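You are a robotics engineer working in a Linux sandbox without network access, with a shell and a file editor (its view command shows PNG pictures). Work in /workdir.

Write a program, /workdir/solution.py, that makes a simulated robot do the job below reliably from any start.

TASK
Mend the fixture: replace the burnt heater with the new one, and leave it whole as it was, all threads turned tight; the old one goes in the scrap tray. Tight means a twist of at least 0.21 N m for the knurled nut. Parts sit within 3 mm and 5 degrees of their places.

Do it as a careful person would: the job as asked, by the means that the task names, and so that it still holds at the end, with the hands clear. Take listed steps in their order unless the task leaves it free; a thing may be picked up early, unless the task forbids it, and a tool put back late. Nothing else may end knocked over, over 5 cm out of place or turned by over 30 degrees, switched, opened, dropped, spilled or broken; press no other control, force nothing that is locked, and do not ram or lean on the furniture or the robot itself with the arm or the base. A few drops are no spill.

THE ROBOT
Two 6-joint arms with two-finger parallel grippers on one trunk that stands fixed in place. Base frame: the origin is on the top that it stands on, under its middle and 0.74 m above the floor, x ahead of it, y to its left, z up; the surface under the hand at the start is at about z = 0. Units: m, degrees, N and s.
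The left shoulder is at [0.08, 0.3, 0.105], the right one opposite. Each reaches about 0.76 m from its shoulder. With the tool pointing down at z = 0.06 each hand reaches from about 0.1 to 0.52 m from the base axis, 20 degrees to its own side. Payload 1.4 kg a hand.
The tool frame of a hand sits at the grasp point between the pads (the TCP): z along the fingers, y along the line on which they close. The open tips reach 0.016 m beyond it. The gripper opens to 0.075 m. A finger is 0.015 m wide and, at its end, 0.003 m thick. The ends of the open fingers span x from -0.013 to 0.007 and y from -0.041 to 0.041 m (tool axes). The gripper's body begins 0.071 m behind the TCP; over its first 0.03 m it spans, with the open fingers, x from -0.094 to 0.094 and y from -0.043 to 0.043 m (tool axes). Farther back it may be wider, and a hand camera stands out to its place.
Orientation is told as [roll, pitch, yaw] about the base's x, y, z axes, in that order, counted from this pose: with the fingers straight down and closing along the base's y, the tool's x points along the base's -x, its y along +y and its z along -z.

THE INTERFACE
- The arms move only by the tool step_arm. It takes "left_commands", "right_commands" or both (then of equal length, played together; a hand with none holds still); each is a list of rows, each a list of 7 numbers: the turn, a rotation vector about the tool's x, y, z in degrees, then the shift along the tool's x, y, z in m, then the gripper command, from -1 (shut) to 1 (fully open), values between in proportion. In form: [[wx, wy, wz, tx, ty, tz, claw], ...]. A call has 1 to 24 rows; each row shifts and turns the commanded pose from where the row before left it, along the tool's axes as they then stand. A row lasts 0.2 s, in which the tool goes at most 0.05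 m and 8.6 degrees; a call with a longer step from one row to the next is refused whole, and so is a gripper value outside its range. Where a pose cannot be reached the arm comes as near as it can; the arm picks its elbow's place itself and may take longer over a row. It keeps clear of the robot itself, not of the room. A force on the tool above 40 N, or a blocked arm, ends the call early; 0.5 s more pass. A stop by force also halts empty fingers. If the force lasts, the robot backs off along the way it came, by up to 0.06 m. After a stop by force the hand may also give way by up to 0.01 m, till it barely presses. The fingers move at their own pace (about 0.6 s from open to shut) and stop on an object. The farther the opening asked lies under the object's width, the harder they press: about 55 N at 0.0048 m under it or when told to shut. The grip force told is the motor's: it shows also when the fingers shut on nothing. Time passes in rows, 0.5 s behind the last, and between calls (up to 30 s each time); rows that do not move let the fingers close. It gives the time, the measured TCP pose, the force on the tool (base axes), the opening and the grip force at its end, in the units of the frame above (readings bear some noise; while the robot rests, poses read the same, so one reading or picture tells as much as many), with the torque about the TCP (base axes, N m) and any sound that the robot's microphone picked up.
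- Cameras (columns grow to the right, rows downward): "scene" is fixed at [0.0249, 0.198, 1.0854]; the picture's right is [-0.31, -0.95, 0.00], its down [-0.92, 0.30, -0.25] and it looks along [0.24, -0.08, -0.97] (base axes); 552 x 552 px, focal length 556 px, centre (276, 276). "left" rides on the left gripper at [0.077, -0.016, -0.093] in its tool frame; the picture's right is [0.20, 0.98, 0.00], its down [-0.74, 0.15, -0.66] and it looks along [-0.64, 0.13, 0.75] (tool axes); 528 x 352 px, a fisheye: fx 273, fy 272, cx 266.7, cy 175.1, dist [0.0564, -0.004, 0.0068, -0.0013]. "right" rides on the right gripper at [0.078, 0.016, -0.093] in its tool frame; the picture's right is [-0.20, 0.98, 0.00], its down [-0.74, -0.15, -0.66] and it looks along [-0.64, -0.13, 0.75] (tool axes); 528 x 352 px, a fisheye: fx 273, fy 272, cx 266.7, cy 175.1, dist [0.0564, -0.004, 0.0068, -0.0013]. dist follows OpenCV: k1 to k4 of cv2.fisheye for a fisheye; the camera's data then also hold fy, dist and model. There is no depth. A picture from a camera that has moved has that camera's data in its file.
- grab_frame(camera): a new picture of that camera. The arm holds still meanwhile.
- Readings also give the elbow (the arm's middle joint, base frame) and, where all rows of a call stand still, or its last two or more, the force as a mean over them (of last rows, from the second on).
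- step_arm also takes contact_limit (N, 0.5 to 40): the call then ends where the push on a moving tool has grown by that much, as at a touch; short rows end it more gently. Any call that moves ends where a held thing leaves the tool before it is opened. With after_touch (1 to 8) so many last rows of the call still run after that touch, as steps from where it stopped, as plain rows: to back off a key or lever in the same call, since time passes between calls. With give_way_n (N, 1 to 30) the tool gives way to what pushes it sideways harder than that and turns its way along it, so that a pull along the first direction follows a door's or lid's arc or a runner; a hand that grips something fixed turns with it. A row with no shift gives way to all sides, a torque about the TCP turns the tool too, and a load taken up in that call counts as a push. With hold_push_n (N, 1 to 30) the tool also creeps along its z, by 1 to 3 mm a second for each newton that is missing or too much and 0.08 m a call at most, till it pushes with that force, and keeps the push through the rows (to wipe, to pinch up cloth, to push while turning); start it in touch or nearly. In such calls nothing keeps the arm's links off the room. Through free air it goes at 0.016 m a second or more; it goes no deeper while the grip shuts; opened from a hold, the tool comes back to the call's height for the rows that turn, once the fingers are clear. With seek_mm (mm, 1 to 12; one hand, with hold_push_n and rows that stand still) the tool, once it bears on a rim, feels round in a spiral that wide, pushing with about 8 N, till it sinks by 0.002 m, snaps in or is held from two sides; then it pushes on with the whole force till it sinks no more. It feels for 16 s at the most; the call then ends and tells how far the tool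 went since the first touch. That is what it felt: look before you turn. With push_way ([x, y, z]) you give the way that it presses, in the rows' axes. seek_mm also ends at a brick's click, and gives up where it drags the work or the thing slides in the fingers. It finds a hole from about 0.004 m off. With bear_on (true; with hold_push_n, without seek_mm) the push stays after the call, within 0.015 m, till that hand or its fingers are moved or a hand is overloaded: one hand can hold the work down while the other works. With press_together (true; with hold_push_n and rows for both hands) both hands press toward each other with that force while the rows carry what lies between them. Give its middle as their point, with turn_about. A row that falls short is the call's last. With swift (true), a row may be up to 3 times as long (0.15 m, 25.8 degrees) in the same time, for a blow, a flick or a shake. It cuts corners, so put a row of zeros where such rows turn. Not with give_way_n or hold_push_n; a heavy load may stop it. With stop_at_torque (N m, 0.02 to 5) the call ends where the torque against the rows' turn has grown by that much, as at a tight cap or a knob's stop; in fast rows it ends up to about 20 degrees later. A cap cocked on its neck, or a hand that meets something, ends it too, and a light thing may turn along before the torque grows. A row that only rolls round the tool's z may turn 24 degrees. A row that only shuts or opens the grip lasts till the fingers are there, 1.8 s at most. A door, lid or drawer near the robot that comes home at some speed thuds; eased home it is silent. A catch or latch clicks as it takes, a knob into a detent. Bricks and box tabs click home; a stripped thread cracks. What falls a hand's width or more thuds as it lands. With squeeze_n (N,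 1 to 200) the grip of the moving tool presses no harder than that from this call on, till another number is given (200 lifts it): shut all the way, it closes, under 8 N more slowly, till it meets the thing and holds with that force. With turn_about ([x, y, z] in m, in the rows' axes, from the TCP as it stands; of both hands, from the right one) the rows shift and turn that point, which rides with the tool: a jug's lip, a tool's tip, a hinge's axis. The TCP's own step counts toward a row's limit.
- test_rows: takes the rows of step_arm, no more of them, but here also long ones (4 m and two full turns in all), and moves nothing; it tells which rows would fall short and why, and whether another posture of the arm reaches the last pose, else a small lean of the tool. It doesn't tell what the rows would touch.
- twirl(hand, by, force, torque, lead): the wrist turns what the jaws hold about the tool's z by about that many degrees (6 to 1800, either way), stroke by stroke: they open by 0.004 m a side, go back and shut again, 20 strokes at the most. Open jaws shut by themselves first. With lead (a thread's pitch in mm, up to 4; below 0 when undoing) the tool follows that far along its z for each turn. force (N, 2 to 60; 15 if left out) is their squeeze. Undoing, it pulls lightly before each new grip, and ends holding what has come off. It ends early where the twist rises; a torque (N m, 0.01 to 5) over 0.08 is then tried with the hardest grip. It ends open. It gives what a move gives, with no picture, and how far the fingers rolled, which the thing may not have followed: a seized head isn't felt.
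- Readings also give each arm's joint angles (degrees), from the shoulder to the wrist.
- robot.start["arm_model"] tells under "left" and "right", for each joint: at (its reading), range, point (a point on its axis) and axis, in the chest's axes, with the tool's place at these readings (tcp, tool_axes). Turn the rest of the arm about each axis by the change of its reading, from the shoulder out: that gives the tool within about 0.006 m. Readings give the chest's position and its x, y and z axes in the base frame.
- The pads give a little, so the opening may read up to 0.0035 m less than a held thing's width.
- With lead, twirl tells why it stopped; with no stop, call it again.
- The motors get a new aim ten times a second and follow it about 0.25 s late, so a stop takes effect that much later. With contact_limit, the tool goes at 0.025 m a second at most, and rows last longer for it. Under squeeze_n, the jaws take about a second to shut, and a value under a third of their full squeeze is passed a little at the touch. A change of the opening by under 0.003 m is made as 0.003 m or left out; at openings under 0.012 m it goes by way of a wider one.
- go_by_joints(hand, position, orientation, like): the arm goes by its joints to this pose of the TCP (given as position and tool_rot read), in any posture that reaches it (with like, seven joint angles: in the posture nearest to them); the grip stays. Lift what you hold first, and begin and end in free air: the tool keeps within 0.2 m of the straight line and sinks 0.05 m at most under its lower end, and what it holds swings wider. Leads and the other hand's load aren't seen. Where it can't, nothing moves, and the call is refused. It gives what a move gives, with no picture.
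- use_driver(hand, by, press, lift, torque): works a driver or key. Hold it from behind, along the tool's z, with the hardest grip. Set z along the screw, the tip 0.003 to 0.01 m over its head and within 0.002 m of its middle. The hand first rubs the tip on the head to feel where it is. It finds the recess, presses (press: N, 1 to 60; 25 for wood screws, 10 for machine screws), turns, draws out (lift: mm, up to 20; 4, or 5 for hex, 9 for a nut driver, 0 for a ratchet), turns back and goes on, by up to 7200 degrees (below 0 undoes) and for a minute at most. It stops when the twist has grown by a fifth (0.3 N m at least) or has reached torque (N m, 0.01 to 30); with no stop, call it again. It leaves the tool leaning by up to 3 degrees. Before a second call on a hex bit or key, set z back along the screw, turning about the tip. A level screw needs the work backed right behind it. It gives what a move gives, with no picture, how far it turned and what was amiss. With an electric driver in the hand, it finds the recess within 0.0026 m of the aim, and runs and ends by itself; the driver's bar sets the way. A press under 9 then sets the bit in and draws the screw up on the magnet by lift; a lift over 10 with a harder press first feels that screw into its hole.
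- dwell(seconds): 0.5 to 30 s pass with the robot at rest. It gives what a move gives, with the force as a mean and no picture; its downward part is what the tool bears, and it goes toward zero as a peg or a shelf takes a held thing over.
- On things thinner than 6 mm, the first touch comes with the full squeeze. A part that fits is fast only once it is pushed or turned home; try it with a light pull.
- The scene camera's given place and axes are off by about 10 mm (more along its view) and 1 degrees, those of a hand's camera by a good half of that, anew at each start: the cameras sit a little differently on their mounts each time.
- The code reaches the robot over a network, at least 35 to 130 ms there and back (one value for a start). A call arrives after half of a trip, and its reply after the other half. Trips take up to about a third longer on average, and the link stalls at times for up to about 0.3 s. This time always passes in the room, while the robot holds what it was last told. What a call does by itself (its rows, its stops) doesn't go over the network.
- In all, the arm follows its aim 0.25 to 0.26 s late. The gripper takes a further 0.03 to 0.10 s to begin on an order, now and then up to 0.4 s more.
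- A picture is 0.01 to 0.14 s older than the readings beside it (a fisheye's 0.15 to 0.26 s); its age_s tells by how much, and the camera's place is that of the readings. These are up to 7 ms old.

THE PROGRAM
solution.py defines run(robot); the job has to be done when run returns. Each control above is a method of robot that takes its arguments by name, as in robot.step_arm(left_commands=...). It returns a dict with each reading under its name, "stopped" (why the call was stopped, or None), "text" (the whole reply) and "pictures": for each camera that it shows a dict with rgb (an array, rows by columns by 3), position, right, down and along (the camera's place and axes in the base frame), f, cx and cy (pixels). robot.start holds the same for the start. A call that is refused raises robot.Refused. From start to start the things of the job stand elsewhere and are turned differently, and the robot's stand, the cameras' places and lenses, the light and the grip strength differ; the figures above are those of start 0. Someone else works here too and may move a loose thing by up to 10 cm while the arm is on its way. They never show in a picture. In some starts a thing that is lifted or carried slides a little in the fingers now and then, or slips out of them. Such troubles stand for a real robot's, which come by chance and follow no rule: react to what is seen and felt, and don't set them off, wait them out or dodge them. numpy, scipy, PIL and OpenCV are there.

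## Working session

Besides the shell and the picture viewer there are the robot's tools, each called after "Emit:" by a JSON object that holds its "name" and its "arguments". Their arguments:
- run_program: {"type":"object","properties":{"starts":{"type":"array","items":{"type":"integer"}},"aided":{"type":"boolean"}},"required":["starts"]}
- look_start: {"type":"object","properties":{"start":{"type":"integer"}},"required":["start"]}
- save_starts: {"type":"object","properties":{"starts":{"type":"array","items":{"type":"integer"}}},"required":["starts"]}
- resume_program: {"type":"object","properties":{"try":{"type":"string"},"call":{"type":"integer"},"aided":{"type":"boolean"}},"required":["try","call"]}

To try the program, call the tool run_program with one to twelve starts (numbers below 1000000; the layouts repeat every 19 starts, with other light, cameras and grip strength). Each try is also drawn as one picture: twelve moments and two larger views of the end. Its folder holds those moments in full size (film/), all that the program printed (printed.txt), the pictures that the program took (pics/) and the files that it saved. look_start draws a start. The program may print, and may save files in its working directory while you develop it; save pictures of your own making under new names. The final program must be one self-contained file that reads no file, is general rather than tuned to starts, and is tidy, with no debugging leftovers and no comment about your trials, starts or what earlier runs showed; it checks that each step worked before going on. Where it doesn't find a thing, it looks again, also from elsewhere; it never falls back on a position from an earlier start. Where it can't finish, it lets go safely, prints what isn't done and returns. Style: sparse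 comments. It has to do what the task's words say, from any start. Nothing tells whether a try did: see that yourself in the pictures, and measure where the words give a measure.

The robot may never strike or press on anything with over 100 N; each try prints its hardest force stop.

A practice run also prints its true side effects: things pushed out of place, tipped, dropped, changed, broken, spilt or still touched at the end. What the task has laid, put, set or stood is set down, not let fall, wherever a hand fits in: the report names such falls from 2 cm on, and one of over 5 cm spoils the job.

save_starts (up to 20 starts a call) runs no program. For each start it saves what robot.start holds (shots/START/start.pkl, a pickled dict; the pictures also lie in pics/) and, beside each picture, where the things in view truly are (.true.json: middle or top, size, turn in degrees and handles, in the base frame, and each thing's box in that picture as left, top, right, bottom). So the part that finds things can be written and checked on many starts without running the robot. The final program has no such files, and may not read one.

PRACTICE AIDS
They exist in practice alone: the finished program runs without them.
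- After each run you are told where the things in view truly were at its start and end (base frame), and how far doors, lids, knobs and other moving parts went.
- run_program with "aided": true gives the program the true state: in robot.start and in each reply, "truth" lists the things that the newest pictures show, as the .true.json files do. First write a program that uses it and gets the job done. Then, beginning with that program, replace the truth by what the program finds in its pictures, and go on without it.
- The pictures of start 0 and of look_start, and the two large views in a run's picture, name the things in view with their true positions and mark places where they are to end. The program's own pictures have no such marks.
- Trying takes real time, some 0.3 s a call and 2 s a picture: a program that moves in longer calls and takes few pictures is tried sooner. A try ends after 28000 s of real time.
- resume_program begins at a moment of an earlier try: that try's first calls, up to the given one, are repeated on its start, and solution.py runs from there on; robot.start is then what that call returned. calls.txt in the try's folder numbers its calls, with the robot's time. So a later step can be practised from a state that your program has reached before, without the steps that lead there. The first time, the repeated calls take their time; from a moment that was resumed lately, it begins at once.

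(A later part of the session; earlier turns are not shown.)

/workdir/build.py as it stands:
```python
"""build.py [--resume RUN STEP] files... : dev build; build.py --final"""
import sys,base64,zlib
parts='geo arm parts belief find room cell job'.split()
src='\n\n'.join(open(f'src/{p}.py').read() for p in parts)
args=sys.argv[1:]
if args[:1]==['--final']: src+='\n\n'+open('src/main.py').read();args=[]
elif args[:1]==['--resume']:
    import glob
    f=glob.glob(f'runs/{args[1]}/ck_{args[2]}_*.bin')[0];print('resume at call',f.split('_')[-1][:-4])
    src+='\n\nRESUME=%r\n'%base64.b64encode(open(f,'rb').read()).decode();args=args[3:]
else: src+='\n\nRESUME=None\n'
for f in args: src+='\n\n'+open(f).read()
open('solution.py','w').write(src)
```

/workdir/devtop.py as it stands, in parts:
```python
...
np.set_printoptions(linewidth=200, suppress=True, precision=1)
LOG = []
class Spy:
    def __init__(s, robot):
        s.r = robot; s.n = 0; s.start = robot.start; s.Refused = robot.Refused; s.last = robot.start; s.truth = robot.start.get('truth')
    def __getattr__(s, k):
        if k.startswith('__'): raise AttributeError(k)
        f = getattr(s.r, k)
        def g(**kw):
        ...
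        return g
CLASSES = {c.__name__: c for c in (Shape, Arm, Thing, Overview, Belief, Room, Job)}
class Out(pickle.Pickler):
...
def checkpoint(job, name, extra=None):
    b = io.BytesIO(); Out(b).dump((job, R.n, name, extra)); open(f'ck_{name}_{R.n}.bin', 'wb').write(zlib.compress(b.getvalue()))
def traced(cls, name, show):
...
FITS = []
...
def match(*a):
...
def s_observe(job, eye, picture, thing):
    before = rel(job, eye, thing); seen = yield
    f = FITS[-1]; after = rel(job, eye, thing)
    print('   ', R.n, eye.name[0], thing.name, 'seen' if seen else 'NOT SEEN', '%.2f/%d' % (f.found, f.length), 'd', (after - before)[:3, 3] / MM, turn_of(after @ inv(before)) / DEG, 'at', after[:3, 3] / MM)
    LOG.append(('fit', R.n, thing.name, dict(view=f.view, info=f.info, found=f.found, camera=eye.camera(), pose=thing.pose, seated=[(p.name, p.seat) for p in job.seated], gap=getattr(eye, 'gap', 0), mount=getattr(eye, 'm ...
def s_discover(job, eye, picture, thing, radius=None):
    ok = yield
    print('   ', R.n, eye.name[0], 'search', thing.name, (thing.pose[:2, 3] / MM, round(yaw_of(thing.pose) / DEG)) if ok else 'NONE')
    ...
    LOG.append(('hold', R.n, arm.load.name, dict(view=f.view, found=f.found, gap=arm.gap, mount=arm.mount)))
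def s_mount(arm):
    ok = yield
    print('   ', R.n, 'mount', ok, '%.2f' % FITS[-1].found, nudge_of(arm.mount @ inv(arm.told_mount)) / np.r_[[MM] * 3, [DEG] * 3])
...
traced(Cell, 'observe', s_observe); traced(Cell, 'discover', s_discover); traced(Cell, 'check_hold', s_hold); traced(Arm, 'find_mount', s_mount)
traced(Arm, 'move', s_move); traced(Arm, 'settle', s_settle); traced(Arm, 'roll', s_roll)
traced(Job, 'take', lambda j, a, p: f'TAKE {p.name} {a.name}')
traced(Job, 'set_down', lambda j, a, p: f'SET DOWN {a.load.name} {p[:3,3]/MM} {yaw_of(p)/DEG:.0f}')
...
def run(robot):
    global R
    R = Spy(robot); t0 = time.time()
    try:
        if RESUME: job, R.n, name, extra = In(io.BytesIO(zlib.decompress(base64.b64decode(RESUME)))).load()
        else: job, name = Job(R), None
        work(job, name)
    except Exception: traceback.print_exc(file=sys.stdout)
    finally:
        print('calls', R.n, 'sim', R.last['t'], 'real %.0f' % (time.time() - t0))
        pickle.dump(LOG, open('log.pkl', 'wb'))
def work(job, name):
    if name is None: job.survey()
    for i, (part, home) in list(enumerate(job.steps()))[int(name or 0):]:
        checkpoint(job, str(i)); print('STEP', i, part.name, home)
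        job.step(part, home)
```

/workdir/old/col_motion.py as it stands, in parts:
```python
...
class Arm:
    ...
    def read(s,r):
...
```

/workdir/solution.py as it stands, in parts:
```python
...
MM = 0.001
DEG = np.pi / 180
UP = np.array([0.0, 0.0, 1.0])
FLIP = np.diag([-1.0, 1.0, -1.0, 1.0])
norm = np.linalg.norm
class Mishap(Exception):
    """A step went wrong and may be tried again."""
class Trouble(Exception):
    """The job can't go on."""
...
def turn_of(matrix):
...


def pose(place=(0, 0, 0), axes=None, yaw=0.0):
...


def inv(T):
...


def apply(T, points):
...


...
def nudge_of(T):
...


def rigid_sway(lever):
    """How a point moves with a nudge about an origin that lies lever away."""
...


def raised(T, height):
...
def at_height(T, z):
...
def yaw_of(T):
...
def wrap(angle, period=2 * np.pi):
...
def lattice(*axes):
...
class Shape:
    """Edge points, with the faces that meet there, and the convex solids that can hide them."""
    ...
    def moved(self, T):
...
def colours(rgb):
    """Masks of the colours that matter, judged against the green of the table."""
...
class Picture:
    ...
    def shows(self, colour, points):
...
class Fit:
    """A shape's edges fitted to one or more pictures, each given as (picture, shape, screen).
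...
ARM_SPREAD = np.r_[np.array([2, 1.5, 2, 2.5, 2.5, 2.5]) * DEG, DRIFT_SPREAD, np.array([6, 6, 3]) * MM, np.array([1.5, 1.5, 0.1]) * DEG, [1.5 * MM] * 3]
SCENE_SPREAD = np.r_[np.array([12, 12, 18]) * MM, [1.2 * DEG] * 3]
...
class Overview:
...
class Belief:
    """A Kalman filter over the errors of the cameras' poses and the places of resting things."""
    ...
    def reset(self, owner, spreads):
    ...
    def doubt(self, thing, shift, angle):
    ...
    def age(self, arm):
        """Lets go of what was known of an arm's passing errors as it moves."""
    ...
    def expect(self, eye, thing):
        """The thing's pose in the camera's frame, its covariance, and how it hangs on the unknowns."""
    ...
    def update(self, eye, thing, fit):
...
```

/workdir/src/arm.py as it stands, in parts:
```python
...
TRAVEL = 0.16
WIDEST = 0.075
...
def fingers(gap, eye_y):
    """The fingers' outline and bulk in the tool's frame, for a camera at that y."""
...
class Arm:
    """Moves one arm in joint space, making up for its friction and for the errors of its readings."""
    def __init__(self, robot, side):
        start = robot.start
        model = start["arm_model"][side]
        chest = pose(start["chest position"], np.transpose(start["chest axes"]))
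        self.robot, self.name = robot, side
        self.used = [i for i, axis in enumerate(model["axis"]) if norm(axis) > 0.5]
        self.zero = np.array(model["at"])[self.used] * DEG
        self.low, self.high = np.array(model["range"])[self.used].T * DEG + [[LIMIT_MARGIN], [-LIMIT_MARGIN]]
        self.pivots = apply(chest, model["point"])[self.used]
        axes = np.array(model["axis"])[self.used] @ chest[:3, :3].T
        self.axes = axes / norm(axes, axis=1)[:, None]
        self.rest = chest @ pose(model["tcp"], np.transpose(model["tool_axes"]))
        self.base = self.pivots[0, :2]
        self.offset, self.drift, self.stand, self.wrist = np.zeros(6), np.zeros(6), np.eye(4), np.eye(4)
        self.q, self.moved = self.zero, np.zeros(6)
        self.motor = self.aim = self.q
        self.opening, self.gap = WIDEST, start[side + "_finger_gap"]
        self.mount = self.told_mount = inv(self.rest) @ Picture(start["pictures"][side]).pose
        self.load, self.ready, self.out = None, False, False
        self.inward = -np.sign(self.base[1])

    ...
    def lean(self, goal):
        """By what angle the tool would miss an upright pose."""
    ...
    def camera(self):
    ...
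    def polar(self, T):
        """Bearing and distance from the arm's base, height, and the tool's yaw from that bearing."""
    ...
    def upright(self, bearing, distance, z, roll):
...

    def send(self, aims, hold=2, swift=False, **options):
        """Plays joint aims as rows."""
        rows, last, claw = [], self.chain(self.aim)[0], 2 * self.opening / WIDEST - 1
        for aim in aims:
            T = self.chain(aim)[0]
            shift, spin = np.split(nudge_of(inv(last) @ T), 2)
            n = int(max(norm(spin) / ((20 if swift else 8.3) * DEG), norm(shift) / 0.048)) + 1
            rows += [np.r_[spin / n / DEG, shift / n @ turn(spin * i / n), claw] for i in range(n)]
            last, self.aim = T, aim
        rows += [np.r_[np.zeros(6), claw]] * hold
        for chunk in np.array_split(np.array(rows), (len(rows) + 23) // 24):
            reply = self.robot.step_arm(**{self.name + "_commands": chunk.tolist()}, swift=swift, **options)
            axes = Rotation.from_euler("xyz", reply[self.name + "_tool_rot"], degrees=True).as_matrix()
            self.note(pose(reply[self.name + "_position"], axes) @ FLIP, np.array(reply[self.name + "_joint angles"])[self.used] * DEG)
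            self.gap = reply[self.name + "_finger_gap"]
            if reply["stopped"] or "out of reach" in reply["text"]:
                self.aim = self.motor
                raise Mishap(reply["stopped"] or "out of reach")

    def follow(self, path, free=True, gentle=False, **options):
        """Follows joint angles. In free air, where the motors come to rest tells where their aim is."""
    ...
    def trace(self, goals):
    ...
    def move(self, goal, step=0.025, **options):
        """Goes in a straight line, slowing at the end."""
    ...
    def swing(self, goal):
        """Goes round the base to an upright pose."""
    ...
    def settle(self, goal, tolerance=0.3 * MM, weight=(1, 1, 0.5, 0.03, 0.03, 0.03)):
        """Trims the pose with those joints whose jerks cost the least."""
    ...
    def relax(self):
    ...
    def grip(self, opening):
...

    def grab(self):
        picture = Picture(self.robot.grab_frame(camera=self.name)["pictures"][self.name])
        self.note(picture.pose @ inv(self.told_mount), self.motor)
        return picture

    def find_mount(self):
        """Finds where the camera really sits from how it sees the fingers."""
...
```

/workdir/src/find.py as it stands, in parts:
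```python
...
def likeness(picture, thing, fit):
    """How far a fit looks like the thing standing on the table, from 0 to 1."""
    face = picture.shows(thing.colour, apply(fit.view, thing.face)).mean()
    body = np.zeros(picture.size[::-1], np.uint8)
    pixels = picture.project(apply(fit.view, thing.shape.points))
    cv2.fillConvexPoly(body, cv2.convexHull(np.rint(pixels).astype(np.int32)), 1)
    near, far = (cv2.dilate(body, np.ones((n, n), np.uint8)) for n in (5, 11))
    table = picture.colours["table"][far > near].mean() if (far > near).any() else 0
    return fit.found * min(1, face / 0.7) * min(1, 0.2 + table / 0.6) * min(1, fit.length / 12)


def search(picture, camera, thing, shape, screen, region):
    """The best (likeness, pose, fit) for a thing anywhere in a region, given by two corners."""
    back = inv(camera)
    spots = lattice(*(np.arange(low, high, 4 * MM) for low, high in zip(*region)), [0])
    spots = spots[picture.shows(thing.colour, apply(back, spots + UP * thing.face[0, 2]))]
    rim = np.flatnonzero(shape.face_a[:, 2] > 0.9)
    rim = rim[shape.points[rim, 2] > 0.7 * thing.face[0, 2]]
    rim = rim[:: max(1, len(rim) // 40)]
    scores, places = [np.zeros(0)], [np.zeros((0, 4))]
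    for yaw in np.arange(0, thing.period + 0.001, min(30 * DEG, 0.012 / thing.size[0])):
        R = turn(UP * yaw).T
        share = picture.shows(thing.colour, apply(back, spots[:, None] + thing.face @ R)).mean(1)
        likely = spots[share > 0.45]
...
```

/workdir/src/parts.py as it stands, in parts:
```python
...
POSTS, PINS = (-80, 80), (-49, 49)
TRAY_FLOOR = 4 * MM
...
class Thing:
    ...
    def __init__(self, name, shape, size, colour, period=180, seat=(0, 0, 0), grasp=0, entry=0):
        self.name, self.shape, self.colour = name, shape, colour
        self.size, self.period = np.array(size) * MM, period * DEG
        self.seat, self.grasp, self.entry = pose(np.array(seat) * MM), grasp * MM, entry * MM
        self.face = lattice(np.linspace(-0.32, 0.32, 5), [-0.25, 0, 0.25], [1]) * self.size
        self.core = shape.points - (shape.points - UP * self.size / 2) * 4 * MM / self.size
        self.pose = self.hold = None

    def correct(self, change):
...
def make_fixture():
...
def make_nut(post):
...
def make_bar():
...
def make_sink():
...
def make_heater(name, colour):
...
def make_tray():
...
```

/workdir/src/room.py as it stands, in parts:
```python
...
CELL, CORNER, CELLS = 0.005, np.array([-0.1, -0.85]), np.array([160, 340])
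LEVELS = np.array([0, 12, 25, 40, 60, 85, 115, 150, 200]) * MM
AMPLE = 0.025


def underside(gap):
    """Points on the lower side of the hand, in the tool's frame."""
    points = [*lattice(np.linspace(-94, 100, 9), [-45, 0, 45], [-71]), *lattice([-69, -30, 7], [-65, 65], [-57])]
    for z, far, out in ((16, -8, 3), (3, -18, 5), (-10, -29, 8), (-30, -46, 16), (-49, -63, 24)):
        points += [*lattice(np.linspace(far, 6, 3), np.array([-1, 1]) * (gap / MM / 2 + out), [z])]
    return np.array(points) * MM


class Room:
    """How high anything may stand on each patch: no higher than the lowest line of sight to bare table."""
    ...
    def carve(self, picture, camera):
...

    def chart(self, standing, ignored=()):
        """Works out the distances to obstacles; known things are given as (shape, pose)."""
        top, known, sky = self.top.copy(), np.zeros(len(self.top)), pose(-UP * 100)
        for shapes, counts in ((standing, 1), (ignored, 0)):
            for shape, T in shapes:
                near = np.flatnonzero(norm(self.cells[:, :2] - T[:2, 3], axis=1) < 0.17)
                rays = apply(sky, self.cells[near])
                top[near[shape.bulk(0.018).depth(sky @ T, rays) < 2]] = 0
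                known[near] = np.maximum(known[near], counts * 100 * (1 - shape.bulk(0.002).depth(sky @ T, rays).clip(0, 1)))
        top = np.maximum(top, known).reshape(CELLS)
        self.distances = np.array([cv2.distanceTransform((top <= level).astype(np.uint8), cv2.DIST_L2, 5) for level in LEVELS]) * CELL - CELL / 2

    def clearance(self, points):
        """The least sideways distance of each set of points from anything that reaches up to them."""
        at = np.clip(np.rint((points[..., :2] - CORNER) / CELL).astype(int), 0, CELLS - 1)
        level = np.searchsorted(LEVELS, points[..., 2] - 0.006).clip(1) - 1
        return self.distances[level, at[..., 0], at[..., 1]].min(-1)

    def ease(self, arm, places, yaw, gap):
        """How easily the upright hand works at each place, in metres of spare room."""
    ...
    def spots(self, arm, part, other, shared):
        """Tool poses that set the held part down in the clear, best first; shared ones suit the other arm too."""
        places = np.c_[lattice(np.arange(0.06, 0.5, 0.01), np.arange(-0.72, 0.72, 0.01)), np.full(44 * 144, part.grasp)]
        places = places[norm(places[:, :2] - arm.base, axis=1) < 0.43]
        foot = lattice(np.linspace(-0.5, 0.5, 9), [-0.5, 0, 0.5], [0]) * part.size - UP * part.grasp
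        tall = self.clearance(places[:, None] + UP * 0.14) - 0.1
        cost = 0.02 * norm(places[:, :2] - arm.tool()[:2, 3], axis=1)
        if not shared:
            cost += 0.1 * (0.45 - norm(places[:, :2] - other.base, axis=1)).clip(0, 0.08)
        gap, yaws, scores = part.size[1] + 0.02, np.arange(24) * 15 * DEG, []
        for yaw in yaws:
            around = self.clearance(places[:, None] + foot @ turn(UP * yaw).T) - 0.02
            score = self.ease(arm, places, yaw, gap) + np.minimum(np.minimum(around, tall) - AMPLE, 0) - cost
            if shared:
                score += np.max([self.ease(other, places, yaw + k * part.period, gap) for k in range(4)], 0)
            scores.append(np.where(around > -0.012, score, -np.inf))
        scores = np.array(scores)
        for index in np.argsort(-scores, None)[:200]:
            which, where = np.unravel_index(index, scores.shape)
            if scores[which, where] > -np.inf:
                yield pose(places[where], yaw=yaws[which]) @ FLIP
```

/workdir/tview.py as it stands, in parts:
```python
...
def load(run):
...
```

```bash
cd /workdir
python3 - <<'EOF'
p=open('src/parts.py').read()
p=p.replace("""        self.pose = self.hold = None
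""","""        self.sits, self.pose, self.hold = self.seat, None, None

    def rise(self):
        return self.sits[2, 3] - self.seat[2, 3]

    def in_place(self):
        shift, spin = np.split(nudge_of(inv(self.seat) @ self.sits), 2)
        return norm(shift) < 3.5 * MM and norm(spin if self.period else spin[:2]) < 4.5 * DEG
""")
open('src/parts.py','w').write(p)

p=open('src/arm.py').read()
p=p.replace("""            self.gap = reply[self.name + "_finger_gap"]
""","""            self.gap, self.twist = reply[self.name + "_finger_gap"], reply[self.name + "_torque"][2]
""")
p=p.replace("""        self.opening, self.gap = WIDEST, start[side + "_finger_gap"]
""","""        self.opening, self.gap, self.twist = WIDEST, start[side + "_finger_gap"], 0.0
""")
p=p.replace("""    def grab(self):
""","""    def holds(self, part):
        return abs(self.gap - part.size[1]) < 0.004

    def grab(self):
""")
p=p.replace("def send(self, aims, hold=2, swift=False, **options):","def send(self, aims, hold=2, swift=False):").replace("swift=swift, **options)","swift=swift)")
open('src/arm.py','w').write(p)

p=open('src/find.py').read()
p=p.replace('''def search(picture, camera, thing, shape, screen, region):
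    """The best (likeness, pose, fit) for a thing anywhere in a region, given by two corners."""
    back = inv(camera)
    spots = lattice(*(np.arange(low, high, 4 * MM) for low, high in zip(*region)), [0])
''','''def search(picture, camera, thing, shape, screen, spots):
    """The best (likeness, pose, fit) for a thing at any of the spots."""
    back = inv(camera)
''')
p=p.replace('''    table = picture.colours["table"][far > near].mean() if (far > near).any() else 0
''','''    table = (picture.colours["table"] | picture.colours["red"])[far > near].mean() if (far > near).any() else 0
''')
open('src/find.py','w').write(p)

p=open('src/room.py').read()
p=p.replace('''    def chart(self, standing, ignored=()):''','''    def block(self, place):
        self.top[norm(self.cells - place, axis=1) < 0.04] = 0.06

    def seen_bare(self, spots):
        return self.top.reshape(CELLS)[cell_of(spots)] == 0

    def chart(self, standing, ignored=()):''')
p=p.replace('''        at = np.clip(np.rint((points[..., :2] - CORNER) / CELL).astype(int), 0, CELLS - 1)
        level = np.searchsorted(LEVELS, points[..., 2] - 0.006).clip(1) - 1
        return self.distances[level, at[..., 0], at[..., 1]].min(-1)
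''','''        level = np.searchsorted(LEVELS, points[..., 2] - 0.006).clip(1) - 1
        return self.distances[(level, *cell_of(points))].min(-1)
''')
p=p.replace('''def underside(gap):''','''def cell_of(points):
    at = np.clip(np.rint((points[..., :2] - CORNER) / CELL).astype(int), 0, CELLS - 1)
    return at[..., 0], at[..., 1]


def underside(gap):''')
p=p.replace('''        places = places[norm(places[:, :2] - arm.base, axis=1) < 0.43]
''','''        for user in (arm, other) if shared else (arm,):
            places = places[norm(places[:, :2] - user.base, axis=1) < REACH - 0.012]
''')
p=p.replace("AMPLE = 0.025\n","AMPLE = 0.025\nREACH = 0.425\n")
open('src/room.py','w').write(p)
EOF
cat > src/cell.py <<'EOF'
# Seeing and going

TABLE = lattice(np.arange(0.02, 0.52, 0.004), np.arange(-0.72, 0.72, 0.004), [0])


class Cell:
    """The arms and cameras, and what they know of the things."""

    def __init__(self, robot):
        self.arms, self.scene = [Arm(robot, "left"), Arm(robot, "right")], Overview(robot)
        self.belief, self.room = Belief(), Room()
        self.fixture, self.tray = make_fixture(), make_tray()
        self.nuts, self.bar, self.sink = [make_nut(post) for post in POSTS], make_bar(), make_sink()
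        self.old, self.new = make_heater("burnt heater", "dark"), make_heater("new heater", "copper")
        self.seated, self.standing = [self.old, self.sink, self.bar, *self.nuts], []
        self.belief.reset(self.scene, SCENE_SPREAD)
        for arm in self.arms:
            self.belief.reset(arm, ARM_SPREAD)

    def other(self, arm):
        return self.arms[arm is self.arms[0]]

    def nearest(self, place):
        return min(self.arms, key=lambda arm: norm(arm.base - place[:2, 3]))

    def pose_of(self, part):
        return self.fixture.pose @ part.sits if part in self.seated else part.pose

    def shape_of(self, thing, without=None):
        parts = self.seated if thing is self.fixture else []
        return sum((part.shape.moved(part.sits) for part in parts if part is not without), thing.shape)

    def stand(self, thing, place, shift=4, angle=3):
        thing.pose = place
        self.belief.reset(thing, [shift * MM, shift * MM, angle * DEG])
        if thing not in self.standing:
            self.standing.append(thing)

    def screen(self, eye, thing):
        """What may hide a thing, in the camera's frame."""
        others = [other for other in self.standing if other not in (thing, self.tray)]
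        bulk = sum((self.shape_of(other, thing).bulk().moved(other.pose) for other in others), Shape()).moved(inv(eye.camera()))
        if eye in self.arms:
            bulk += fingers(eye.gap, eye.mount[1, 3]).bulk(MM).moved(inv(eye.mount))
            if eye.load not in (None, thing):
                bulk += eye.load.shape.bulk(2 * MM).moved(inv(eye.mount) @ eye.load.hold)
        return bulk

    def observe(self, eye, picture, thing):
        """Corrects the belief by a thing, if that shows about where it should."""
        guess, slack, _ = self.belief.expect(eye, thing)
        fit = match([(picture, self.shape_of(thing), self.screen(eye, thing))], guess, slack)
        if thing is self.fixture:
            seen = fit.found > 0.38 and fit.length > 60
        else:
            seen = fit.found > 0.34 and fit.length > 15 and picture.shows("bare", apply(fit.view, thing.core)).mean() < 0.07
        if seen:
            self.belief.update(eye, thing, fit)
        return seen

    def haunts(self, thing, radius):
        """Where to look: a thing that has moved stands near its last place, on table that was bare before."""
        if thing.pose is None:
            return TABLE
        spots = TABLE[norm(TABLE - thing.pose[:3, 3], axis=1) < radius]
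        free = self.room.seen_bare(spots) | (norm(spots - thing.pose[:3, 3], axis=1) < thing.size[1])
        for other in self.standing:
            if other not in (thing, self.tray):
                free &= (np.abs(apply(inv(other.pose), spots)) > other.size / 2 + 0.008)[:, :2].any(1)
        return spots[free]

    def discover(self, eye, picture, thing, radius):
        shape, screen = self.shape_of(thing), self.screen(eye, thing)
        like, place, fit = search(picture, eye.camera(), thing, shape, screen, self.haunts(thing, radius))
        if like < (0.38 if eye is self.scene else 0.44) or norm(place[:2, 3] - self.nearest(place).base) > 0.5:
            return False
        twist = 0 if thing.pose is None else yaw_of(thing.pose) - yaw_of(place)
        twist = pose(yaw=twist - wrap(twist, thing.period) if thing.period else twist)
        if thing is not self.fixture or thing.pose is None:
            self.stand(thing, place @ twist, 100, 20)
        guess, slack, _ = self.belief.expect(eye, thing)
        self.belief.update(eye, thing, Fit([(picture, shape, screen)], guess, slack, fit.view @ twist, (2, 2)))
        return True

    def look(self, arm):
        self.belief.age(arm)
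        picture = arm.grab()
        if arm.load:
            self.check_hold(arm, picture)
        picture.anchored = self.fixture in self.standing and self.observe(arm, picture, self.fixture)
        if picture.anchored or arm.ready:
            self.room.carve(picture, arm.camera())
        return picture

    def check_hold(self, arm, picture):
        """Measures how the load sits between the fingers, where it may slide and swivel."""
        part = arm.load
        if not arm.holds(part):
            raise Mishap(f"the {part.name} isn't held")
        sights = [(picture, part.shape, fingers(arm.gap, arm.mount[1, 3]).bulk(MM).moved(inv(arm.mount)))]
        guess, best = inv(arm.mount) @ part.hold, None
        pivot = rigid_sway(-UP * part.grasp)
        for shift, angle in ((1.5, 1.5), (6, 8)):
            slack = pivot @ np.diag(np.square([shift * MM, 0.3 * MM, shift * MM, 0.4 * DEG, angle * DEG, 0.4 * DEG])) @ pivot.T
            fit = match(sights, guess, slack)
            if best is None or fit.found > best.found + 0.08:
                best = fit
        if best.found > 0.3:
            part.hold = arm.mount @ best.view
        return best

    def check_seat(self, arm, part):
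        """Measures how a part sits on the fixture, and tells whether it shows there."""
        picture = self.look(arm)
        sights = [(picture, part.shape, self.screen(arm, part))]
        guess, best = inv(arm.camera()) @ self.pose_of(part), None
        for shift, rise, angle in ((1, 1, 0.7), (2, 5, 3)):
            tilt = angle if part.period else 0.3
            fit = match(sights, guess, np.diag(np.square([shift * MM, shift * MM, rise * MM, tilt * DEG, tilt * DEG, tilt * DEG])))
            if best is None or fit.found > best.found + 0.08:
                best = fit
        if best.found > 0.3:
            return inv(self.fixture.pose) @ arm.camera() @ best.view

    def sight(self, arm, thing):
        """Looks at a thing; a loose one that has been moved is looked for."""
        picture = self.look(arm)
        if thing in self.seated:
            if not picture.anchored:
                raise Mishap("the fixture doesn't show")
            return
        self.belief.doubt(thing, 2, 2)
        if not self.observe(arm, picture, thing):
            if not self.discover(arm, picture, thing, 0.13):
                self.hunt([thing], 0.16)
            raise Mishap(f"the {thing.name} wasn't where expected")

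    def lookouts(self, last):
        """Pictures from one place after another, beginning over a thing's last place."""
        known = next((place for place in (last, self.fixture.pose) if place is not None), np.eye(4))
        first = self.nearest(known)
        if last is not None:
            arm = next((arm for arm in self.arms if arm.out and arm.polar(last)[1] < 0.46), first)
            bearing, distance = arm.polar(last)[:2]
            for roll in (0, 90, -90):
                self.travel(arm, arm.upright(bearing, np.clip(distance, 0.19, 0.33), TRAVEL, roll * DEG))
                yield arm, self.look(arm)
        yield self.scene, self.scene.grab()
        for arm in (first, self.other(first)):
            for bearing, roll in ((0, 0), (0, -50), (50, 0), (50, 50)):
                self.travel(arm, arm.upright(bearing * DEG * arm.inward, 0.22, TRAVEL, roll * DEG * arm.inward))
                yield arm, self.look(arm)
                if roll == 0:
                    yield self.scene, self.scene.grab()

    def hunt(self, things, radius=None):
        for eye, picture in self.lookouts(things[0].pose):
            things = [thing for thing in things if not self.discover(eye, picture, thing, radius)]
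            if not things:
                return
        raise Trouble("can't find the " + " or the ".join(thing.name for thing in things))

    def rise(self, arm):
        tool = arm.tool()
        if tool[2, 3] < TRAVEL - 0.012:
            arm.move(pose([*tool[:2, 3], TRAVEL], yaw=yaw_of(tool)) @ FLIP)

    def withdraw(self, arm):
        if arm.out:
            self.rise(arm)
            arm.swing(arm.upright(0, 0.24, TRAVEL, 0))
            arm.out = False

    def travel(self, arm, goal):
        """Goes to stand high over a pose, with the other arm out of the way."""
        self.withdraw(self.other(arm))
        arm.out = True
        self.rise(arm)
        arm.swing(at_height(goal, TRAVEL))

    def sight_in(self, arm):
        """Finds the errors of an arm's camera and joints."""
        for roll in (40, -40, 0):
            self.travel(arm, arm.upright(10 * DEG * arm.inward, 0.23, TRAVEL, roll * DEG * arm.inward))
            if arm.find_mount():
                break
        else:
            raise Trouble(f"the {arm.name} camera doesn't see its fingers")
        views = 0
        for back, roll in ((0.04, 0), (0.03, 55), (0.03, -55), (0.1, 0), (0, 80), (0, -80)):
            bearing, distance = arm.polar(self.fixture.pose)[:2]
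            self.travel(arm, arm.upright(bearing, np.clip(distance - back, 0.19, 0.33), TRAVEL, roll * DEG))
            picture = self.look(arm)
            views += picture.anchored or self.discover(arm, picture, self.fixture, 0.08)
            if views == 3:
                break
        if views < 2:
            raise Trouble(f"the {arm.name} camera doesn't find the fixture")
        arm.ready = True

    def survey(self):
        picture = self.scene.grab()
        if not self.discover(self.scene, picture, self.fixture, 0.08):
            self.hunt([self.fixture], 0.08)
        missing = [thing for thing in (self.tray, self.new) if not self.discover(self.scene, picture, thing, 0.08)]
        self.sight_in(self.nearest(self.fixture.pose))
        self.room.carve(picture, self.scene.camera())
        if missing:
            self.hunt(missing, 0.08)

    def review(self):
        picture = self.scene.grab()
        self.observe(self.scene, picture, self.fixture)
        self.room.carve(picture, self.scene.camera())

    def chart(self, *ignored):
        things = [(thing, (self.shape_of(thing), thing.pose)) for thing in self.standing]
        self.room.chart([item for thing, item in things if thing not in ignored], [item for thing, item in things if thing in ignored])
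EOF
cat > src/job.py <<'EOF'
# Handling parts

NEAR = 0.03


class Handler(Cell):
    def reaches(self, arm, place, height):
        bearing, distance, z, _ = arm.polar(place)
        return distance < REACH and arm.lean(arm.upright(bearing, distance, z + height, 45 * DEG)) < 1.5 * DEG

    def server(self, part):
        """The arm that works at a part's seat."""
        main, seat = self.nearest(self.fixture.pose), self.fixture.pose @ part.seat
        return main if main.polar(seat)[1] < 0.39 else self.nearest(seat)

    def plan_grasp(self, arm, part):
        """The part's pose in the tool's frame for the easiest grasp; long parts are best taken as before."""
        place = self.pose_of(part)
        self.chart(self.fixture if part in self.seated else part)
        scores = []
        for twist in np.arange(0, 2 * np.pi - 0.01, part.period or 15 * DEG):
            hold = inv(pose(UP * part.grasp, yaw=twist) @ FLIP)
            tool = place @ inv(hold)
            score = self.room.ease(arm, tool[None, :3, 3], yaw_of(tool), part.size[1] + 0.02)[0]
            if part.hold is not None and part.period > np.pi / 2 and norm(turn_of(inv(hold) @ part.hold)) < 1:
                score += 0.015
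            scores.append((score - 0.01 * (arm.lean(raised(tool, NEAR)) / DEG - 1).clip(0) if score > -np.inf else score, hold))
        score, hold = max(scores, key=lambda item: item[0])
        if score == -np.inf:
            raise Trouble(f"the {part.name} is out of reach")
        return hold

    def approach(self, arm, part):
        """Brings the open fingers round a part, and tells how they will hold it."""
        def goal():
            return self.pose_of(part) @ inv(hold)

        if not arm.ready:
            self.sight_in(arm)
        hold = self.plan_grasp(arm, part)
        arm.opening = WIDEST
        self.travel(arm, goal())
        self.sight(arm, part)
        arm.move(raised(goal(), NEAR))
        self.sight(arm, part)
        arm.grip(part.size[1] + 0.017)
        arm.settle(raised(goal(), NEAR), MM)
        arm.move(goal(), 0.008)
        self.sight(arm, part)
        arm.settle(goal(), 0.7 * MM)
        return hold

    def close(self, arm, part):
        arm.grip(0)
        if not arm.holds(part):
            raise Mishap(f"the fingers missed the {part.name}")

    def lift(self, arm, part, hold):
        """Takes a gripped part off its seat or the table."""
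        entry = part.entry if part in self.seated else 0
        (self.seated if part in self.seated else self.standing).remove(part)
        arm.load, part.hold = part, hold
        arm.move(raised(arm.tool(), entry + 0.012), 0.005, free=False)
        arm.move(raised(arm.tool(), 0.01), 0.005)
        self.look(arm)

    def take(self, arm, part):
        hold = self.approach(arm, part)
        self.close(arm, part)
        arm.relax()
        self.lift(arm, part, pose(apply(inv(arm.tool()), self.pose_of(part)[:3, 3]) * [1, 0, 1], hold[:3, :3]))

    def fetch(self, arm, part):
        """Gets a part into this hand, by way of the table if only the other one reaches it."""
        for _ in range(4):
            if arm.load is part:
                return
            if self.other(arm).load is part:
                self.park(self.other(arm), True)
            elif part in self.seated:
                self.take(self.server(part), part)
            else:
                self.take(arm if self.reaches(arm, part.pose, part.grasp + NEAR) else self.nearest(part.pose), part)
        raise Mishap(f"the {part.name} doesn't get to the {arm.name} hand")

    def let_go(self, arm, place=None):
        part = arm.load
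        arm.relax()
        arm.load = None
        if place is None:
            self.seated.append(part)
        else:
            self.stand(part, place)
        arm.grip(part.size[1] + 0.015)
        arm.move(raised(arm.tool(), NEAR), 0.008)
        arm.grip(WIDEST)

    def set_down(self, arm, place):
        """Lowers the load till it stands at a place."""
        part = arm.load
        self.travel(arm, place @ inv(part.hold))
        arm.move(raised(place @ inv(part.hold), NEAR))
        self.look(arm)
        goal = place @ inv(part.hold)
        arm.move(raised(goal, 0.008), 0.008)
        arm.settle(raised(goal, 0.008), 1.5 * MM)
        for depth in np.arange(4, 17, 3) * MM:
            arm.move(raised(goal, -depth), 0.004, free=False)
            if arm.tool()[2, 3] > goal[2, 3] - depth + 2.5 * MM:
                break
        landed = arm.tool() @ part.hold
        if landed[2, 3] > place[2, 3] + 0.008:
            self.room.block(place[:3, 3])
            raise Mishap(f"something lies under the {part.name}")
        self.let_go(arm, pose([*landed[:2, 3], place[2, 3]], yaw=yaw_of(landed)))
        self.sight(arm, part)

    def park(self, arm, shared=False):
        part = arm.load
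        self.review()
        self.chart()
        for tool in self.room.spots(arm, part, self.other(arm), shared):
            if arm.lean(raised(tool, NEAR)) < DEG:
                twist = yaw_of(FLIP @ part.hold)
                return self.set_down(arm, pose([*tool[:2, 3], 0], yaw=yaw_of(tool) + twist))
        raise Trouble(f"there is no room to put the {part.name} down")

    def insert(self, arm):
        """Lowers the load into its seat, or a nut onto its stud."""
        part = arm.load
        twists = np.arange(0, 2 * np.pi - 0.01, part.period or 15 * DEG)
        rolls = [arm.polar(self.fixture.pose @ part.seat @ pose(yaw=twist) @ inv(part.hold))[3] for twist in twists]
        if part in self.nuts:
            twist = twists[np.argmin(np.abs(np.array(rolls) - 95 * DEG))]
        else:
            twist = 0 if part.period > np.pi / 2 and abs(rolls[0]) < 108 * DEG else twists[np.argmin(np.abs(rolls))]
        part.sits = part.seat = part.seat @ pose(yaw=twist)

        def goal(height):
            return raised(self.fixture.pose @ part.seat @ inv(part.hold), height)

        def height():
            return (inv(self.fixture.pose @ part.seat) @ arm.tool() @ part.hold)[2, 3]

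        weight = (1, 1, 0.3, 0.02, 0.02, 0.02 + 0.3 * part.size[0])
        self.travel(arm, goal(0))
        self.look(arm)
        for _ in range(4):
            arm.move(goal(part.entry + 0.014), 0.012)
            self.look(arm)
            arm.move(goal(part.entry + 0.004), 0.005)
            arm.settle(goal(part.entry + 0.004), weight=weight)
            self.look(arm)
            arm.settle(goal(part.entry + 0.004), weight=weight)
            arm.move(goal(part.entry - 0.006), 0.003, free=False)
            for radius in (1.2 * MM, 2.2 * MM):
                if height() < part.entry - 0.002:
                    break
                angles = np.linspace(0, 2 * np.pi, 11)
                ring = [pose([radius * np.cos(a), radius * np.sin(a), 0]) @ goal(part.entry - 0.006) for a in angles]
                arm.follow(arm.trace([*ring, goal(part.entry - 0.006)]), free=False)
            if height() < part.entry - 0.002:
                if part in self.nuts:
                    return
                arm.move(goal(-0.004), 0.003, free=False)
                if height() < 0.002:
                    return
            arm.move(goal(part.entry + 0.008), 0.004, free=False)
        raise Mishap(f"the {part.name} doesn't go in")

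    def recover(self):
        """Gets the working hand clear after a mishap, and finds what it has lost."""
        for arm in self.arms:
            if arm.out:
                arm.grip(0 if arm.load else max(arm.opening, arm.gap + 0.015))
                lost = arm.load if arm.load and not arm.holds(arm.load) else None
                if lost:
                    fall = arm.tool() @ lost.hold
                    arm.load = None
                    self.stand(lost, pose([*fall[:2, 3], 0], yaw=yaw_of(fall)), 40, 30)
                self.rise(arm)
                if lost:
                    arm.grip(WIDEST)
                    self.hunt([lost], 0.3)


# The job

LEAD = 1.25 * MM / (2 * np.pi)
THREAD = 7.4 * MM
STROKE = 114 * DEG
TIGHT = 0.4


class Job(Handler):
    def over(self, nut):
        return raised(self.pose_of(nut), nut.grasp)

    def regrip(self, arm, nut, roll, look):
        """Takes a new hold on a nut at one end of the wrist's stroke; tells the wrist's own friction."""
        arm.grip(nut.size[1] + 0.015)
        arm.roll(self.over(nut), roll)
        friction = abs(arm.twist)
        if look:
            self.sight(arm, nut)
        arm.settle(arm.upright(*arm.polar(self.over(nut))[:3], roll), 1.2 * MM)
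        self.close(arm, nut)
        return friction

    def spin(self, arm, nut, roll, bias):
        """Turns the gripped nut, following its thread with a light pull or push."""
        start = arm.polar(arm.tool())[3]
        arm.roll(raised(self.over(nut), bias), roll, (roll - start) * LEAD, free=False)
        nut.sits = raised(nut.sits, (arm.polar(arm.tool())[3] - start) * LEAD)

    def caught(self, arm):
        """Tells by a light pull whether the gripped nut is on its thread; if so, the pull is let go."""
        aim, z = arm.aim, arm.tool()[2, 3]
        arm.move(raised(arm.tool(), 0.008), 0.004, free=False)
        if arm.tool()[2, 3] - z > 0.004:
            return False
        arm.send([aim])
        return True

    def unscrew(self, arm, nut):
        self.approach(arm, nut)
        for stroke in range(20):
            self.regrip(arm, nut, -STROKE, stroke % 3 == 0)
            hold = pose(UP * (arm.tool()[2, 3] - nut.sits[2, 3])) @ FLIP
            self.spin(arm, nut, STROKE, 0)
            nut.sits = raised(nut.seat, min(nut.rise(), THREAD))
            if nut.rise() > THREAD / 2 and not self.caught(arm):
                return self.lift(arm, nut, hold)
        raise Trouble("a nut doesn't come off")

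    def start_thread(self, arm, nut):
        self.insert(arm)
        nut.sits = raised(nut.seat, THREAD)
        start = arm.polar(arm.tool())[3]
        arm.roll(at_height(self.fixture.pose @ nut.seat, arm.tool()[2, 3] - 0.003), -STROKE, -MM, free=False)
        if not self.caught(arm):
            raise Mishap("the nut's thread hasn't caught")
        nut.sits = raised(nut.seat, THREAD - (start + STROKE) * LEAD)
        self.let_go(arm)

    def run_down(self, arm, nut):
        """Turns a nut till it is tight. The bar rocks on the heat sink, so the first one only goes to its place."""
        alone = any(other not in self.seated for other in self.nuts)
        self.approach(arm, nut)
        for stroke in range(18):
            friction, roll = self.regrip(arm, nut, STROKE, stroke % 3 == 0), STROKE
            while roll > 5 * DEG - STROKE:
                slack = nut.rise() if alone else sum(other.rise() for other in self.nuts) - 0.6 * MM
                roll = max(roll - max(slack / LEAD, 15 * DEG), -STROKE)
                self.spin(arm, nut, roll, -MM if slack > 0.5 * MM else 0)
                if arm.twist > friction + TIGHT or nut.rise() < (0.1 * MM if alone else -3 * MM):
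                    tight = arm.twist > friction + TIGHT
                    arm.relax()
                    arm.grip(nut.size[1] + 0.015)
                    arm.move(raised(arm.tool(), NEAR), 0.008)
                    return tight or alone
        return False

    def take_off(self, part):
        arm = self.server(part)
        if part in self.seated:
            (self.unscrew if part in self.nuts else self.take)(arm, part)
        if arm.load:
            self.park(arm)

    def scrapped(self, part):
        return part in self.standing and (np.abs(apply(inv(self.tray.pose), part.pose[:3, 3])) < self.tray.size / 2 - 0.015)[:2].all()

    def scrap(self, part):
        arm = self.server(part)
        if not self.reaches(arm, self.tray.pose, part.grasp + 2 * NEAR):
            arm = self.nearest(self.tray.pose)
        if not self.scrapped(part):
            self.fetch(arm, part)
            self.travel(arm, arm.upright(*arm.polar(self.tray.pose)[:3], 0))
            self.sight(arm, self.tray)
            options = [raised(self.tray.pose, TRAY_FLOOR) @ pose(yaw=k * np.pi / 2) for k in range(4)]
            self.set_down(arm, min(options, key=lambda option: abs(arm.polar(option @ inv(part.hold))[3])))
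        self.travel(arm, arm.upright(*arm.polar(self.tray.pose)[:3], 0))
        self.sight(arm, self.tray)
        self.sight(arm, part)
        if not self.scrapped(part):
            raise Mishap(f"the {part.name} isn't in the tray")

    def confirm(self, arm, part):
        sits = self.check_seat(arm, part)
        if sits is None:
            raise Mishap(f"the {part.name} doesn't show in its seat")
        expected, part.sits = part.sits, sits
        if not part.in_place():
            raise Mishap(f"the {part.name} doesn't sit right")
        part.sits = expected

    def put_in(self, part):
        arm = self.server(part)
        if part not in self.seated or not part.in_place():
            self.fetch(arm, part)
            self.insert(arm)
            self.let_go(arm)
        self.confirm(arm, part)

    def screw_on(self, nut):
        arm = self.server(nut)
        if nut not in self.seated:
            self.fetch(arm, nut)
            self.start_thread(arm, nut)
        if not self.run_down(arm, nut):
            raise Trouble("a nut doesn't get tight")
        if nut.rise() > 3 * MM:
            self.unscrew(arm, nut)
            raise Mishap("the nut jams on its thread")
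        self.confirm(arm, nut)

    def steps(self):
        return [
            ("find the things", self.survey),
            *((f"take off the {part.name}", self.take_off, part) for part in (*self.nuts, self.bar, self.sink)),
            ("scrap the burnt heater", self.scrap, self.old),
            *((f"put in the {part.name}", self.put_in, part) for part in (self.new, self.sink, self.bar)),
            *(("screw on a nut", self.screw_on, nut) for nut in self.nuts),
            ("tighten the first nut", self.screw_on, self.nuts[0]),
            ("clear the hands", self.retire),
        ]

    def retire(self):
        for arm in self.arms:
            if arm.load:
                self.park(arm)
            self.withdraw(arm)

    def persist(self, action, *parts):
        for attempt in range(8):
            try:
                if attempt:
                    self.recover()
                return action(*parts)
            except Mishap as mishap:
                print("Trying again:", mishap)
        raise Trouble("too many mishaps")
EOF
cat > src/main.py <<'EOF'
def run(robot):
    job = Job(robot)
    steps = job.steps()
    try:
        while steps:
            job.persist(*steps[0][1:])
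            steps.pop(0)
        print("The fixture is mended.")
    except (Trouble, robot.Refused) as trouble:
        print(f"Stopped: {trouble}. Not done: {', '.join(step[0] for step in steps)}.")
        try:
            job.recover()
            job.persist(job.retire)
        except (Mishap, Trouble, robot.Refused) as trouble:
            print(f"The hands aren't clear: {trouble}.")
EOF
python3 - <<'EOF'
p=open('devtop.py').read()
p=p.replace("LOG = []\n","LOG = []\nTRACE = open('trace.txt', 'w', buffering=1)\n_print = print\ndef print(*a, **k):\n    _print(*a, **k, file=TRACE)\n    if str(a[0]).startswith(('Trying', '  !', '  ~', 'Stopped', 'calls')): _print(*a, **k)\n")
p=p.replace("(Shape, Arm, Thing, Overview, Belief, Room, Job)","(Shape, Arm, Thing, Overview, Belief, Room, Job)")
p=p.replace("seated=[(p.name, p.seat) for p in job.seated]","seated=[(p.name, p.sits) for p in job.seated]")
p=p.replace("def s_discover(job, eye, picture, thing, radius=None):","def s_discover(job, eye, picture, thing, radius):")
p=p.replace("def s_mount(arm):","""def s_seat(job, arm, part):
    s = yield
    print('   ', R.n, 'SEAT', part.name, ['%.2f/%d' % (f.found, f.length) for f in FITS[-2:]], None if s is None else nudge_of(inv(part.seat) @ s) / np.r_[[MM] * 3, [DEG] * 3], 'expected rise %.1f' % (part.rise() / MM), [(t['centre'], t['yaw'], t['tilt']) for t in R.truth or [] if part.name in t['name']])
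    if s is not None: LOG.append(('hold', R.n, part.name, dict(view=inv(arm.camera()) @ job.fixture.pose @ s, found=0, gap=arm.gap, mount=arm.mount)))
def s_mount(arm):""")
p=p.replace("traced(Arm, 'move', s_move);","traced(Cell, 'check_seat', s_seat); traced(Arm, 'move', s_move);")
p=p.replace("traced(Job, 'take',","traced(Job, 'unscrew', lambda j, a, p: f'UNSCREW {a.name}'); traced(Job, 'run_down', lambda j, a, p: f'RUN DOWN {a.name} {p.rise()/MM:.1f}')\ntraced(Job, 'take',")
p=p.replace("except Exception: traceback.print_exc(file=sys.stdout)","except Exception as e: traceback.print_exc(file=TRACE); print('Stopped', repr(e))")
p=p.split("def work(job, name):")[0]+"""def work(job, name):
    for i, step in list(enumerate(job.steps()))[int(name or 0):]:
        checkpoint(job, str(i)); print('STEP', i, step[0])
        job.persist(*step[1:])
"""
open('devtop.py','w').write(p)
EOF
python3 build.py devtop.py && python3 -m pyflakes solution.py 2>/dev/null | head; python3 -c "import ast;ast.parse(open('/workdir/solution.py').read())"; grep -n "options" src/arm.py
```

```text
158:    def follow(self, path, free=True, gentle=False, **options):
170:        self.send(aims, **options)
182:    def move(self, goal, step=0.025, **options):
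188:        self.follow(self.trace(start @ nudge(change * s) for s in shares), gentle=step < 0.015, **options)
198:    def roll(self, place, roll, rise=0.0, **options):
205:        self.follow(self.trace(self.upright(*(start + change * s)) for s in shares), swift=True, **options)
```

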